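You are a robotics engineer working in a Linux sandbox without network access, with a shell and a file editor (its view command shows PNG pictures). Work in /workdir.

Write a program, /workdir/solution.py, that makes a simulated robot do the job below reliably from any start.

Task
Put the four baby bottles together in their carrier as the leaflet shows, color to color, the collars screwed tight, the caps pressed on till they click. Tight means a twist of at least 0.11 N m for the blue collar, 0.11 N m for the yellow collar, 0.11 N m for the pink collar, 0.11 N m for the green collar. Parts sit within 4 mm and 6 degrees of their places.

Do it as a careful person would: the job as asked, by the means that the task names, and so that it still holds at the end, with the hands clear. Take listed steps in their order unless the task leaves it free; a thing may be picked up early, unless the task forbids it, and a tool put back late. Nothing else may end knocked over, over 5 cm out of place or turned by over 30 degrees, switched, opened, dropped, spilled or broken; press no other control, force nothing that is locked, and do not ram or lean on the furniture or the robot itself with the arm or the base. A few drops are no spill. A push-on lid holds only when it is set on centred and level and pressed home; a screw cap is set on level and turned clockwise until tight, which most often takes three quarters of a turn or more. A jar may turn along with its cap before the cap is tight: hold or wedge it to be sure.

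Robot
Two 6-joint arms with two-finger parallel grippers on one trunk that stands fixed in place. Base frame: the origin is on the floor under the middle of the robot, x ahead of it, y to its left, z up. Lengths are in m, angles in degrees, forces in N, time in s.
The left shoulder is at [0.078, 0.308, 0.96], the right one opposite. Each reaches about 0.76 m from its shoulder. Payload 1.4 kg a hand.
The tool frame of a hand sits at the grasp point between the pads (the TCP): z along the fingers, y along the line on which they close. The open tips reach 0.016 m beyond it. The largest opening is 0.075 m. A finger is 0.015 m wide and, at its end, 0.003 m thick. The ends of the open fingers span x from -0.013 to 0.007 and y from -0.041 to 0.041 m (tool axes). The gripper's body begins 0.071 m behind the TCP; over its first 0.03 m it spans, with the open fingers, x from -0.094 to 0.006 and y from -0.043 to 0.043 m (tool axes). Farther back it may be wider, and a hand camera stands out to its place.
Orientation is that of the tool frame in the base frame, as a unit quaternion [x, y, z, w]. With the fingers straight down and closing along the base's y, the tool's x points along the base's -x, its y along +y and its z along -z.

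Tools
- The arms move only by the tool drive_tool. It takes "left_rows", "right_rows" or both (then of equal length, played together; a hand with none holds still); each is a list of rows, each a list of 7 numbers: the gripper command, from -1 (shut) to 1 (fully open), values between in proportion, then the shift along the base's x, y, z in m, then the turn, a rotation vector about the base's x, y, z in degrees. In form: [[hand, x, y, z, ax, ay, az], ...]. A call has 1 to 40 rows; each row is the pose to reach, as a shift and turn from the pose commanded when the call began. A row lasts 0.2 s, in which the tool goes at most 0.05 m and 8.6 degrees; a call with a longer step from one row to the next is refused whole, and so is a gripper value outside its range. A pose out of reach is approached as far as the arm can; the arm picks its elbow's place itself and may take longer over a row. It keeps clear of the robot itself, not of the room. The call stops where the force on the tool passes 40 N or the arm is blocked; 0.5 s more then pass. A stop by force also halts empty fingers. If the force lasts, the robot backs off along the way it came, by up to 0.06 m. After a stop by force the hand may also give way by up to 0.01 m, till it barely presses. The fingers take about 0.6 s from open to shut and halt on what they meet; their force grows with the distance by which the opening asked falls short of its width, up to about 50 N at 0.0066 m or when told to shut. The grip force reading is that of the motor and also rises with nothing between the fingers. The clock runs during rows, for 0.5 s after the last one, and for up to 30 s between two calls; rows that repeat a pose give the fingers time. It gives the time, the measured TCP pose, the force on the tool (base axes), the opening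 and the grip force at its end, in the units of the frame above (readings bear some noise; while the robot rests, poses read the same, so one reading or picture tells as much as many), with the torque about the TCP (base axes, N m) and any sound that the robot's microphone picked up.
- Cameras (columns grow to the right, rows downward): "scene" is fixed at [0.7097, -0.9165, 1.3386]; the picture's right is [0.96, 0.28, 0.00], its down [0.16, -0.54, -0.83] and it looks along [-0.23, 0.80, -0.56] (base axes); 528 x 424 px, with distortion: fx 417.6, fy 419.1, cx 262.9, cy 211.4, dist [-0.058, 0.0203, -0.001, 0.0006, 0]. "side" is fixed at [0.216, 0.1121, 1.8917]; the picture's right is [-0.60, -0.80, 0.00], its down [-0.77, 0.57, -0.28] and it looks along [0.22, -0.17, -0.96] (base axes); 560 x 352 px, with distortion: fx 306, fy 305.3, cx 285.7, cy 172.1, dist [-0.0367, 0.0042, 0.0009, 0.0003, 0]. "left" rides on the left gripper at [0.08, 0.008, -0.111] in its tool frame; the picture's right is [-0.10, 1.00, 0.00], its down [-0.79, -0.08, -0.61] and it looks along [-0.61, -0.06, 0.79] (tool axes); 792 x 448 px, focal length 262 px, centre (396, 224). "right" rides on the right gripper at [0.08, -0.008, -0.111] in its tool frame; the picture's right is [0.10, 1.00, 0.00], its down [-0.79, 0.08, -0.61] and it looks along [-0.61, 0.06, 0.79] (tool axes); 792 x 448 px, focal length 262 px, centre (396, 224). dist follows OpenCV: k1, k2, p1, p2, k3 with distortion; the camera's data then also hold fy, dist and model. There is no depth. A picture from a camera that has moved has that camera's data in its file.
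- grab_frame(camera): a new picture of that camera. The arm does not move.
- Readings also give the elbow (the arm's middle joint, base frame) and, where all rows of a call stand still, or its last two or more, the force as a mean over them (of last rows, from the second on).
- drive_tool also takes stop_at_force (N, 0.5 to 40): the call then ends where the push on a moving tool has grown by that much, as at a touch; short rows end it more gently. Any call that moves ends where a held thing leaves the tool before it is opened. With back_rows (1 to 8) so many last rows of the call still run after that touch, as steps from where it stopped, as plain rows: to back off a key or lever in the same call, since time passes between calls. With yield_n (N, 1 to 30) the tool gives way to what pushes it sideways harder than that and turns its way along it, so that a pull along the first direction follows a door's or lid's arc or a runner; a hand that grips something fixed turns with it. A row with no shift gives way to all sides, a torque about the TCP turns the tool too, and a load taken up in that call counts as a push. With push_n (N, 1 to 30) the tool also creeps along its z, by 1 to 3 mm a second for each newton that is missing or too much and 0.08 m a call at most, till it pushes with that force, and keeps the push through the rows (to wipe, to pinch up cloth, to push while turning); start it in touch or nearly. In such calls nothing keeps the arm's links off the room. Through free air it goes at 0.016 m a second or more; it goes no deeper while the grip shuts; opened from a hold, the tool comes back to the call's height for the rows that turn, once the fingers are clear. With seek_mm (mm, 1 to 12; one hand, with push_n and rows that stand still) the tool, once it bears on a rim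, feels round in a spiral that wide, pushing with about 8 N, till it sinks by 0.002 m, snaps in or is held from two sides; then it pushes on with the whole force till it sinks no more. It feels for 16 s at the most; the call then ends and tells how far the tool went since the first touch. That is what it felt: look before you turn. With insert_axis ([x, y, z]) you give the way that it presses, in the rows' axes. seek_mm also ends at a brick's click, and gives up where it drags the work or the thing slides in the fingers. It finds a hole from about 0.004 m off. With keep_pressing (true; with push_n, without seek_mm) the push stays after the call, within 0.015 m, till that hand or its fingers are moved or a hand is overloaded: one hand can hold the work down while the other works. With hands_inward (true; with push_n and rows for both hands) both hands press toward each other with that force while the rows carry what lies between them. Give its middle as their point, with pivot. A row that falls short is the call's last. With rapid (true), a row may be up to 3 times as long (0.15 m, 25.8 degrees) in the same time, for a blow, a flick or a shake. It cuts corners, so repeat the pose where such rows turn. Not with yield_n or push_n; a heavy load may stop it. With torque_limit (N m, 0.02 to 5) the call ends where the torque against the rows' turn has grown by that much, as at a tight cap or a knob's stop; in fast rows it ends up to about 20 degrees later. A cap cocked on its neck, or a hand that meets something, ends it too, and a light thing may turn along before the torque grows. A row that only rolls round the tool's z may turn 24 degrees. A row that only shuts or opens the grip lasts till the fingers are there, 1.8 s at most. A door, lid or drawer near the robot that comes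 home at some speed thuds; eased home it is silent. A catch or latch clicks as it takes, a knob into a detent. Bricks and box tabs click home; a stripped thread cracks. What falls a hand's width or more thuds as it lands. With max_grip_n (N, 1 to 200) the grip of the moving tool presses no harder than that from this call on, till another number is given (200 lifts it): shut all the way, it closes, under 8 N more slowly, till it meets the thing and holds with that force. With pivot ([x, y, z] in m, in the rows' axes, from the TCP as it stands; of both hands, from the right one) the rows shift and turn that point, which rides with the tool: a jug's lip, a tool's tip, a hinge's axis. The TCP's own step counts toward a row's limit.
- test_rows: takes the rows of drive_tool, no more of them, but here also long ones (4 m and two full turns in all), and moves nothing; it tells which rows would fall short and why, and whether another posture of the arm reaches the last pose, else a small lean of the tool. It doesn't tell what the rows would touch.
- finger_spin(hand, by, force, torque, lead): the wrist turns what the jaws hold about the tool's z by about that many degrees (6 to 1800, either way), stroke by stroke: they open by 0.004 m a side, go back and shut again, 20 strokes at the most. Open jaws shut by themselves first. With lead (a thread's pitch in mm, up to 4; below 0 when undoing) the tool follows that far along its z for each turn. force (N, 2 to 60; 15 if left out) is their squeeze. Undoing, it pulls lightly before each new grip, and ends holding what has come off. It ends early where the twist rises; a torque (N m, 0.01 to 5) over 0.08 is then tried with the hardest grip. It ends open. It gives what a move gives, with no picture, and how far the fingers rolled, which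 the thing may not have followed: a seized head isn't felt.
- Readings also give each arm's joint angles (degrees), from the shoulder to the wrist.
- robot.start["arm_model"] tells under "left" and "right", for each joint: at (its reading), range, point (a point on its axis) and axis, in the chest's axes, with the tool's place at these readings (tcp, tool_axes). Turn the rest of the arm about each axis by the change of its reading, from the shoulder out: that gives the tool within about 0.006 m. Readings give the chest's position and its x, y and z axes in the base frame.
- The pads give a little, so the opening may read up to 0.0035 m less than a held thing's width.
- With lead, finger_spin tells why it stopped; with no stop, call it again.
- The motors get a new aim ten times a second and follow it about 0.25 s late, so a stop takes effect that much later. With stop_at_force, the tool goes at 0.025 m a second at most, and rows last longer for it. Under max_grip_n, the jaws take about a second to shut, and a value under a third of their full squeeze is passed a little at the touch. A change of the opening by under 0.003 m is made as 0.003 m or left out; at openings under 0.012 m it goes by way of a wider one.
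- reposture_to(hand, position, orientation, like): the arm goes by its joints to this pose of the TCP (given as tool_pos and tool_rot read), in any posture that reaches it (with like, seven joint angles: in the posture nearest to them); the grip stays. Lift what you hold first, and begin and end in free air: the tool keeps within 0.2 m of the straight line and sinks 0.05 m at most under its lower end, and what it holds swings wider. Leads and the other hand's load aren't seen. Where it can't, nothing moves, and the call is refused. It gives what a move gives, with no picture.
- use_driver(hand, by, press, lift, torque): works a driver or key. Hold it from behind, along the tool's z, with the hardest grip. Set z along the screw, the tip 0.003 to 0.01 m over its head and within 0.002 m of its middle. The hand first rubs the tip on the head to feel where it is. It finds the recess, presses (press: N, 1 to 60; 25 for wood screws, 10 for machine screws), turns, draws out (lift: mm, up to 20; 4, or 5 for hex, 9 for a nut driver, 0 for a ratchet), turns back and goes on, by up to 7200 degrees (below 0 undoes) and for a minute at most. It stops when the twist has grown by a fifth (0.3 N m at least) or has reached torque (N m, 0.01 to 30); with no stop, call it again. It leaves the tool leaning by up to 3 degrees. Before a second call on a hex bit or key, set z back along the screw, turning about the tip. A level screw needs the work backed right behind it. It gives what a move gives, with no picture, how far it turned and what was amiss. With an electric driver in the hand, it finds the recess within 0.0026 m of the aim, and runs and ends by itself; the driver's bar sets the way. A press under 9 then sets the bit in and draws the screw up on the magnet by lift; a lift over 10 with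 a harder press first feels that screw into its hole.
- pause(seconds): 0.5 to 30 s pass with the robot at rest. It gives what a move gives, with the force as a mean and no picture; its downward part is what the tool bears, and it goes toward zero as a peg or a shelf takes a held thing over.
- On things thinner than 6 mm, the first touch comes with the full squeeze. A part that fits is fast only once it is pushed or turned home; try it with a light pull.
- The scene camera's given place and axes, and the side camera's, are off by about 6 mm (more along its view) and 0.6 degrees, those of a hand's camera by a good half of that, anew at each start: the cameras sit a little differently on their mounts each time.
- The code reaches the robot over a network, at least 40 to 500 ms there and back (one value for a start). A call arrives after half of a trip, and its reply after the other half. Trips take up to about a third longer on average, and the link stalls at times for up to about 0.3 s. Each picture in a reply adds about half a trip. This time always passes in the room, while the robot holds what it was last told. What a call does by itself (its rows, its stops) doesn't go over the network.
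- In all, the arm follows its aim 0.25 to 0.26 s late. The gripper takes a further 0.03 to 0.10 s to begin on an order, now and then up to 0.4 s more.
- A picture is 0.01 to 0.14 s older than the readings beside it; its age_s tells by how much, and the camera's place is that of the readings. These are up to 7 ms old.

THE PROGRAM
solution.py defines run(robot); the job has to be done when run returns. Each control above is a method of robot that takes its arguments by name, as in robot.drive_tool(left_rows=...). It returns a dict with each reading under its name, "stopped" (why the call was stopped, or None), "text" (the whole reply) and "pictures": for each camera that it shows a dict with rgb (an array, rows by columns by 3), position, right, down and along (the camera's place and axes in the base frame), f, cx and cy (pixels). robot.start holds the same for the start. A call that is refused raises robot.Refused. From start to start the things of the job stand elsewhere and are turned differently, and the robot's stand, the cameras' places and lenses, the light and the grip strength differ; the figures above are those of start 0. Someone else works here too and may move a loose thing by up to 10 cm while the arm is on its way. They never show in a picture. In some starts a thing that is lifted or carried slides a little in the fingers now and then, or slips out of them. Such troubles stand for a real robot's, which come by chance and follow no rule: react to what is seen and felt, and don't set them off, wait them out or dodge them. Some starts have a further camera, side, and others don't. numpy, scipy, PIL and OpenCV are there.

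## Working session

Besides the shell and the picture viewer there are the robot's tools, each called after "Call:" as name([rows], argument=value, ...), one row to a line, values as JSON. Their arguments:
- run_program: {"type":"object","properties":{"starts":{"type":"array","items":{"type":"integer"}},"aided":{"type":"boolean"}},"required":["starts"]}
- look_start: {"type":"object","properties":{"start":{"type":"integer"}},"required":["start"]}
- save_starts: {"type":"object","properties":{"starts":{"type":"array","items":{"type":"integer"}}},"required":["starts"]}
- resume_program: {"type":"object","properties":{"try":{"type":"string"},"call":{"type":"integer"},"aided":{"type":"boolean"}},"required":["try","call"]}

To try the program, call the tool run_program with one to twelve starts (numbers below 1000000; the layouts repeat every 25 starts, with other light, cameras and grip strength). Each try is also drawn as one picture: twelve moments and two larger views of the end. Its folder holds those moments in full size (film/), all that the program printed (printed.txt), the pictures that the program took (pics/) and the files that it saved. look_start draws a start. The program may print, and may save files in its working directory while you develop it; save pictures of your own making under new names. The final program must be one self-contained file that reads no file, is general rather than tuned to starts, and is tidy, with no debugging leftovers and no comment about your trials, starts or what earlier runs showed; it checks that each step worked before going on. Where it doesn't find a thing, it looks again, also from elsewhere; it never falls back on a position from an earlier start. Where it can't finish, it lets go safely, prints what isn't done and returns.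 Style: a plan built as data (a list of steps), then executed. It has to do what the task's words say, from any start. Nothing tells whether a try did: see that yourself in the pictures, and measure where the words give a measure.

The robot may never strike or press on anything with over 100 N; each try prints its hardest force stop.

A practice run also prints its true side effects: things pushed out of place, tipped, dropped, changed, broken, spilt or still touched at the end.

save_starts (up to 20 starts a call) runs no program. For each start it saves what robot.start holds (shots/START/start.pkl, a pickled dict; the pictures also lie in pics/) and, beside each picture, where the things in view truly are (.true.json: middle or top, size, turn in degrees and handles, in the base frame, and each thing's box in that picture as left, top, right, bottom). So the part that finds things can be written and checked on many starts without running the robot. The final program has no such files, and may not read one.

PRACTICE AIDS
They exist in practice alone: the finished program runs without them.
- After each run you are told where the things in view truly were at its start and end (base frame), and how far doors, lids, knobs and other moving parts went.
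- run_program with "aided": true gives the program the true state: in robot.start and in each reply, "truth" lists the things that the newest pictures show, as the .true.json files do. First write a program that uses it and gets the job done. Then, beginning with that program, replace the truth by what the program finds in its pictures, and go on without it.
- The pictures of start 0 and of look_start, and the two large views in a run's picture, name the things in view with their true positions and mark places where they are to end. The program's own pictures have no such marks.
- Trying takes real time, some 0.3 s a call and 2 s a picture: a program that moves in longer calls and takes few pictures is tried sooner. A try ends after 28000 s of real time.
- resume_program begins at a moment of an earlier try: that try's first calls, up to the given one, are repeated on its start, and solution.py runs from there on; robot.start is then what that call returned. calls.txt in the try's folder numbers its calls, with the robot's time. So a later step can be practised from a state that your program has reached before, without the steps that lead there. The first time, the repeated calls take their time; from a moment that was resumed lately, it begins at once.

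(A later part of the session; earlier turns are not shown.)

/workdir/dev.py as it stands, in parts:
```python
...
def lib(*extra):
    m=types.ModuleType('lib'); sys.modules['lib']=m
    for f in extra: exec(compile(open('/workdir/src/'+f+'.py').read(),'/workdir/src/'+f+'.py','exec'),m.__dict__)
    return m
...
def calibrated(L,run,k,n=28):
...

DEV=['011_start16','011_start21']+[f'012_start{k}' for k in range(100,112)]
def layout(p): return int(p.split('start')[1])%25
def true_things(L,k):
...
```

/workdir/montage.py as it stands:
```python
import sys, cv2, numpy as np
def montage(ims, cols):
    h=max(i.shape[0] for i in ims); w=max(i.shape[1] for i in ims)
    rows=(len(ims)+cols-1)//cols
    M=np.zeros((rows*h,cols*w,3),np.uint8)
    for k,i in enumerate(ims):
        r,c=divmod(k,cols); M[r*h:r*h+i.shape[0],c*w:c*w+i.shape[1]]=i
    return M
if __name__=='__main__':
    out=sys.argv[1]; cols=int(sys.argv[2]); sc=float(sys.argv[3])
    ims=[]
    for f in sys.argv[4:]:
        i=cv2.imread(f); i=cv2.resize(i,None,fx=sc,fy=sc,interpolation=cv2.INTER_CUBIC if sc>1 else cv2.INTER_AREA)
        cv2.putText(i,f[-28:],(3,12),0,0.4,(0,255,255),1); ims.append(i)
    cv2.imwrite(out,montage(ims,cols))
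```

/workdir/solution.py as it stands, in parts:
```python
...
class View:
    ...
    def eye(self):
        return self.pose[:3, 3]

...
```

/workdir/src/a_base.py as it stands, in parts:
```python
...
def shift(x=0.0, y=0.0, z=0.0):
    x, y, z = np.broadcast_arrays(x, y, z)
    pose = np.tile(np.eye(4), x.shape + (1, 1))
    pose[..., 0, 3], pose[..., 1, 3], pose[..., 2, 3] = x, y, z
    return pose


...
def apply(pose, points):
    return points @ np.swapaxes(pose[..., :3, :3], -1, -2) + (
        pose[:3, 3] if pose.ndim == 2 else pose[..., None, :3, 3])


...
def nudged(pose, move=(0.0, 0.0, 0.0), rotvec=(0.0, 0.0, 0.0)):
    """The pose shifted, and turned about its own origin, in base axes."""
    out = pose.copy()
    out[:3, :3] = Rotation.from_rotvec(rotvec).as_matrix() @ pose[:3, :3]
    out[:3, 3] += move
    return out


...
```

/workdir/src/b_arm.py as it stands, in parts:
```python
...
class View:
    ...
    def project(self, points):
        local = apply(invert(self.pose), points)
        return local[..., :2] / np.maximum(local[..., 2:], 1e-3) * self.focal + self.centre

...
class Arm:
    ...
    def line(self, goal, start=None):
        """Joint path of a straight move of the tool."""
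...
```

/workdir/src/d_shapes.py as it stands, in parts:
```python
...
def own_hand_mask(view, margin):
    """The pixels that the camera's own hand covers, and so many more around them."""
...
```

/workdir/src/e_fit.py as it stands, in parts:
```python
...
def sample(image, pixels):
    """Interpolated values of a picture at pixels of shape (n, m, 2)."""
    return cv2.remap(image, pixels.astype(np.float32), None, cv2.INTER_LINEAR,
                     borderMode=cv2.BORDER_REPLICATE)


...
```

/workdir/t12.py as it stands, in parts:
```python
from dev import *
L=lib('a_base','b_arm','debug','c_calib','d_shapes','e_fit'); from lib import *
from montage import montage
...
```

View /workdir/tmp/a.png

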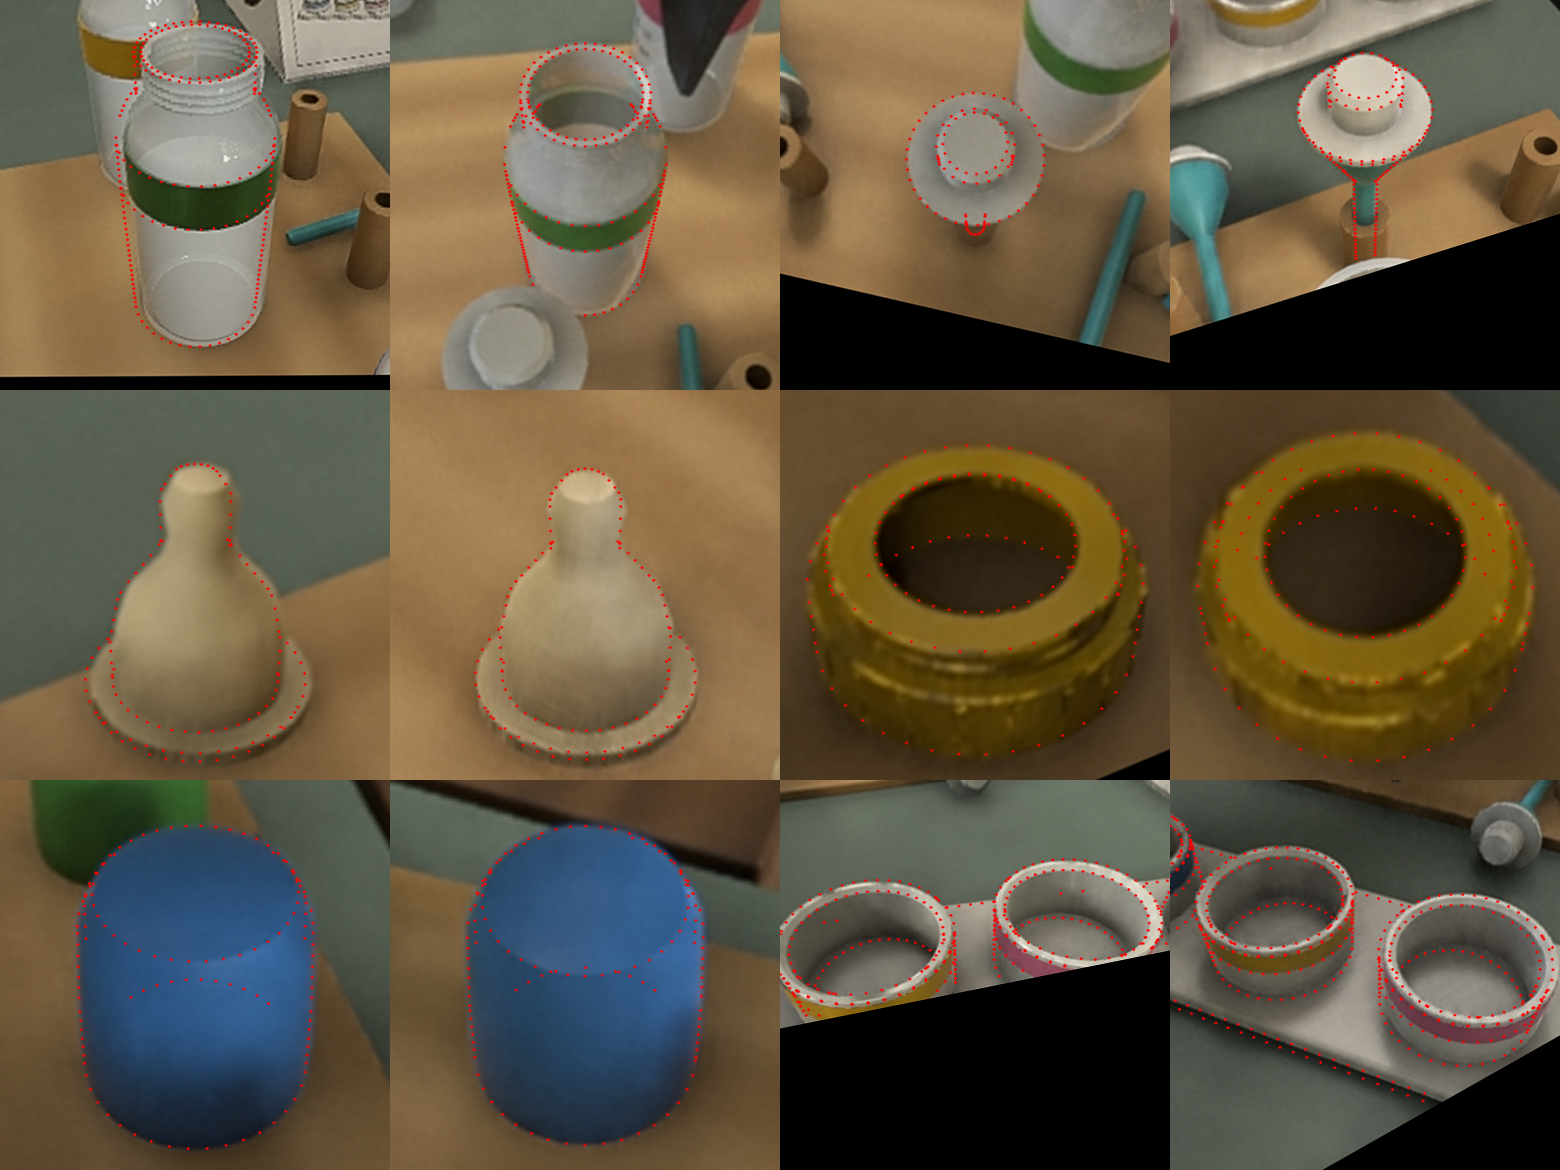

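```bash
cd /workdir && cat > t13.py <<'EOF'
from dev import *
L=lib('a_base','b_arm','debug','c_calib','d_shapes','e_fit'); from lib import *
from montage import montage
def top(V,T,z,lo,hi,s,step=10,best=6):
    a,b=np.meshgrid(np.arange(lo[0],hi[0],1/s),np.arange(lo[1],hi[1],1/s)); P=apply(T,np.stack([a,b,0*a+z],-1).reshape(-1,3)/1000); st=[];ws=[]
    for v in V:
        u=v.project(P).reshape(a.shape+(2,)); m=sample(1-own_hand_mask(v,4),u)*(u>2).all(-1)*(u<[789,445]).all(-1); d=np.linalg.norm(P-v.eye,axis=1)
        ws.append(np.float32(m*(((v.eye[2]-P[:,2])/d)**2/d**4).reshape(a.shape))); st.append(sample(v.rgb,u))
    W=np.array(ws); im=(sum(i*w[...,None] for i,w in zip(st,W))/(W.sum(0)[...,None]+1e-9))[...,::-1].astype(np.uint8).copy(); o=im.copy()
    for x in range(-400,900,step):
        cv2.line(o,(int((x-lo[0])*s),0),(int((x-lo[0])*s),9999),(0,255,255),1); cv2.line(o,(0,int((x-lo[1])*s)),(9999,int((x-lo[1])*s)),(0,255,255),1)
    im=cv2.addWeighted(im,.85,o,.15,0)
    for x in range(-400,900,step*2):
        cv2.putText(im,str(x),(int((x-lo[0])*s),10),0,.35,(0,0,255),1); cv2.putText(im,str(x),(0,int((x-lo[1])*s)),0,.35,(0,0,255),1)
    return im
p='011_start16'; A,V,X=calibrated(L,p,16); T=true_things(L,16); c=[t for t in T if t.kind=='carrier'][0]; c.pose=nudged(c.pose,[-.0007,-.0004,0])
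W=V[:28]+V[62:66]
ims=[top(W,c.pose,z,(-172,-52),(20,52),4) for z in(4,6,9,36)]
a=montage(ims,2); b=np.hstack([top(V[:28],shift(0,0,.74),z,(230,150),(614,470),2,20) for z in (9,54)])
cv2.imwrite('tmp/a.png',np.vstack([a,b]))
EOF
python t13.py
```

```text
(no output)
```

View /workdir/tmp/a.png

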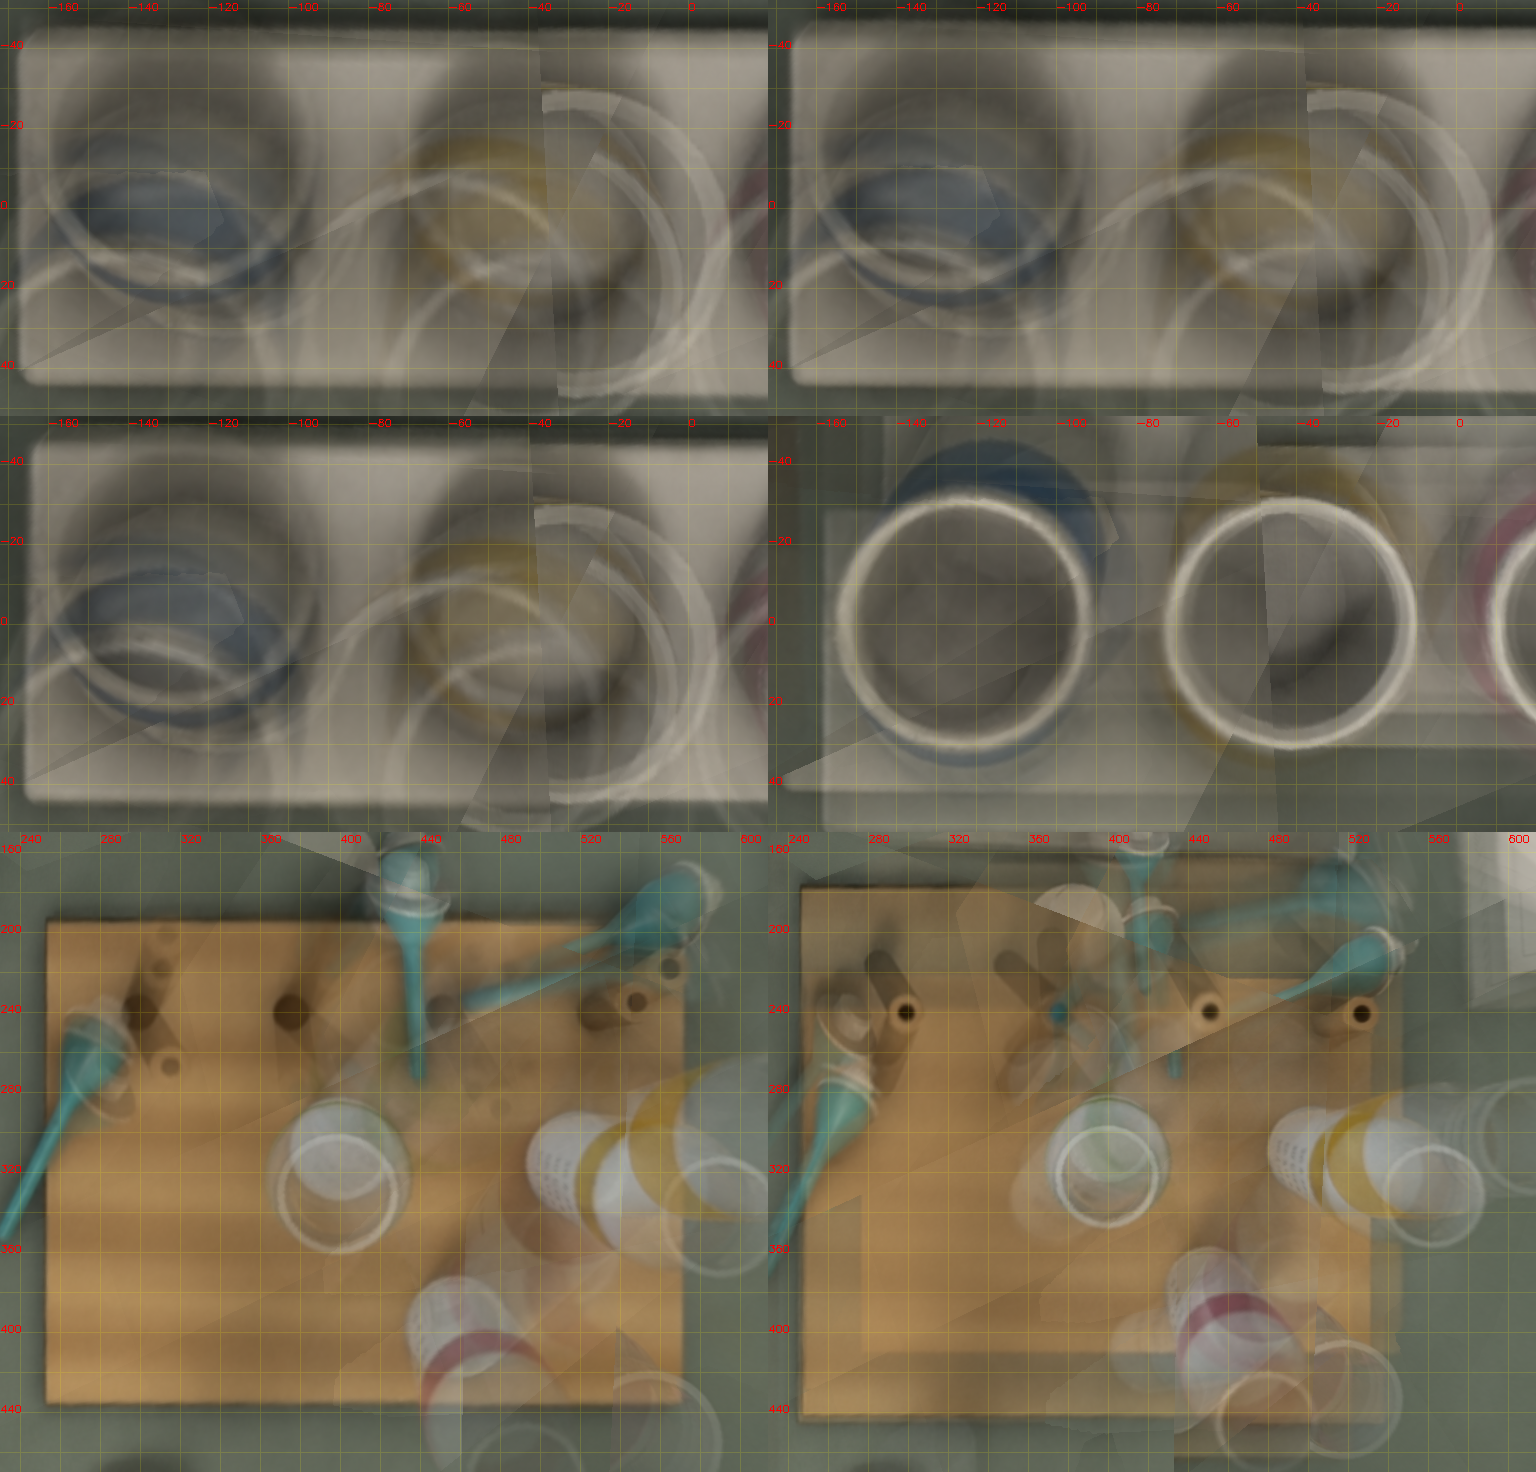

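```bash
cd /workdir && ls && wc -l src/*.py && cat src/a_base.py
```

```text
body.py
body2.py
dev.py
fitk.py
fitk2.py
kin.py
kin0.py
lag.py
lag2.py
montage.py
pics
probe_survey.py
runs
sfm.py
shots
showlog.py
solution.py
src
start0
t1.py
t10.py
t11.py
t12.py
t13.py
t2.py
t3.py
t4.py
t5.py
t6.py
t7.py
t8.py
t9.py
t_cal.py
t_design.py
t_match.py
tmp
truth.py
  156 src/a_base.py
  254 src/b_arm.py
  145 src/c_calib.py
  188 src/d_shapes.py
   11 src/debug.py
  125 src/e_fit.py
    8 src/tmp_mask.py
  887 total
"""Assemble four baby bottles in their carrier with two arms and their hand cameras."""

from dataclasses import dataclass, field
from itertools import combinations

import cv2
import numpy as np
from scipy.cluster.hierarchy import DisjointSet
from scipy.linalg import block_diag
from scipy.spatial import ConvexHull
from scipy.spatial.transform import Rotation

cv2.setNumThreads(1)

MM = 0.001
DEG = np.pi / 180
UP = np.array([0.0, 0.0, 1.0])


class Failed(Exception):
    """A step did not work."""


# ---------------------------------------------------------------- poses (4 x 4, batched)

def unit(v):
    v = np.asarray(v, float)
    return v / np.maximum(np.linalg.norm(v, axis=-1, keepdims=True), 1e-12)


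def shift(x=0.0, y=0.0, z=0.0):
    x, y, z = np.broadcast_arrays(x, y, z)
    pose = np.tile(np.eye(4), x.shape + (1, 1))
    pose[..., 0, 3], pose[..., 1, 3], pose[..., 2, 3] = x, y, z
    return pose


def turn(axis, angle):
    """Rotation about the coordinate axis 0, 1 or 2."""
    angle = np.asarray(angle, float)
    pose = np.tile(np.eye(4), angle.shape + (1, 1))
    i, j = (axis + 1) % 3, (axis + 2) % 3
    pose[..., i, i] = pose[..., j, j] = np.cos(angle)
    pose[..., j, i] = np.sin(angle)
    pose[..., i, j] = -np.sin(angle)
    return pose


def pose_of(position, rotvec=(0.0, 0.0, 0.0)):
    pose = np.eye(4)
    pose[:3, :3] = Rotation.from_rotvec(rotvec).as_matrix()
    pose[:3, 3] = position
    return pose


def invert(pose):
    out = np.array(pose)
    out[..., :3, :3] = np.swapaxes(pose[..., :3, :3], -1, -2)
    out[..., :3, 3] = -np.einsum("...ij,...j->...i", out[..., :3, :3], pose[..., :3, 3])
    return out


def apply(pose, points):
    return points @ np.swapaxes(pose[..., :3, :3], -1, -2) + (
        pose[:3, 3] if pose.ndim == 2 else pose[..., None, :3, 3])


def rotvec_of(matrix):
    return Rotation.from_matrix(matrix[..., :3, :3]).as_rotvec()


def nudged(pose, move=(0.0, 0.0, 0.0), rotvec=(0.0, 0.0, 0.0)):
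    """The pose shifted, and turned about its own origin, in base axes."""
    out = pose.copy()
    out[:3, :3] = Rotation.from_rotvec(rotvec).as_matrix() @ pose[:3, :3]
    out[:3, 3] += move
    return out


def angle_between(a, b):
    return float(np.arccos(np.clip(unit(a) @ unit(b), -1, 1)))


def skew(v):
    return np.cross(np.eye(3), v[..., None, :])


def tool_pose(position, yaw, pitch=0.0, roll=0.0):
    """Fingers down, then leaning by pitch toward the heading yaw, then rolled (degrees)."""
    return shift(*position) @ turn(2, yaw * DEG) @ turn(1, np.pi - pitch * DEG) @ turn(2, roll * DEG)


# ---------------------------------------------------------------- arm kinematics

JOINT_AXES = (2, 1, 1, 1, 0, 2)
LINKS = np.array([[0.02, 0, 0], [0, 0, 0.264], [-0.06, 0, 0.245], [0, 0, 0.074], [0, 0, 0],
                  [0.044, 0, 0.1663]])
JOINT_LOW = np.array([-148, -88, 2, -88, -88, -118]) * DEG
JOINT_HIGH = np.array([148, 118, 175, 88, 88, 118]) * DEG
LINK_MASS = (0.0, 1.2, 1.0, 0.45, 0.35, 0.7)
JOINT_FLEX = np.array([0, 0.053, 0.118, 0.278, 0.68, 0.1]) * DEG
JOINT_PLAY = np.array([0, 0.195, 0, 0.062, 0.025, 0.054]) * DEG
JOINT_LASH = np.array([0.116, 0.047, 0.066, 0.056, 0.05, 0.03]) * DEG


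def chain(root, q):
    """Frames of the six joints and of the tool, shape (..., 7, 4, 4)."""
    pose, frames = root, []
    for j, axis in enumerate(JOINT_AXES):
        pose = pose @ turn(axis, q[..., j])
        frames.append(pose)
        pose = pose @ shift(*LINKS[j])
    return np.stack(frames + [pose], axis=-3)


def forward(root, q):
    return chain(root, q)[..., 6, :, :]


def joint_lines(root, q):
    """Points and directions of the joint axes."""
    frames = chain(root, q)
    axes = np.stack([frames[..., j, :3, axis] for j, axis in enumerate(JOINT_AXES)], axis=-2)
    return frames[..., :6, :3, 3], axes


def inverse(root, pose):
    """Joint angles for tool poses, and how far they stay inside their ranges (< 0: no solution)."""
    pose = invert(root) @ pose
    wrist = pose[..., :3, 3] - pose[..., :3, :3] @ LINKS[5]
    q0 = np.arctan2(wrist[..., 1], wrist[..., 0])
    rest = turn(2, -q0) @ pose
    pitch = (np.arctan2(rest[..., 0, 2], rest[..., 2, 2]) + np.pi / 4) % (2 * np.pi) - np.pi / 4
    out = np.hypot(wrist[..., 0], wrist[..., 1]) - LINKS[0, 0] - LINKS[3, 2] * np.sin(pitch)
    up = wrist[..., 2] - LINKS[3, 2] * np.cos(pitch)
    upper, lower = np.linalg.norm(LINKS[1]), np.linalg.norm(LINKS[2])
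    cosine = (out ** 2 + up ** 2 - upper ** 2 - lower ** 2) / (2 * upper * lower)
    bend = np.arccos(np.clip(cosine, -1, 1))
    q1 = np.arctan2(out, up) - np.arctan2(lower * np.sin(bend), upper + lower * np.cos(bend))
    q2 = bend + np.arctan2(-LINKS[2, 0], LINKS[2, 2])
    q = np.stack([q0, q1, q2, pitch - q1 - q2, np.arcsin(np.clip(-rest[..., 1, 2], -1, 1)),
                  np.arctan2(rest[..., 1, 0], rest[..., 1, 1])], axis=-1)
    room = np.minimum(q - JOINT_LOW, JOINT_HIGH - q).min(-1)
    return q, np.minimum(room, np.where(cosine > 1, 1 - cosine, bend / 4))


def gravity_sag(root, q):
    """How far the joints give under the arm's own weight, unseen by the motors."""
    frames = chain(root, q)
    points, axes = joint_lines(root, q)
    middles = (frames[..., :6, :3, 3] + frames[..., 1:, :3, 3]) / 2
    torque = np.zeros(q.shape)
    for link, mass in enumerate(LINK_MASS):
        moment = np.cross(middles[..., link:link + 1, :] - points, -9.81 * mass * UP)
        torque += (moment * axes).sum(-1) * (np.arange(6) <= link)
    return JOINT_FLEX * torque + JOINT_PLAY * np.tanh(torque / 0.03)
```

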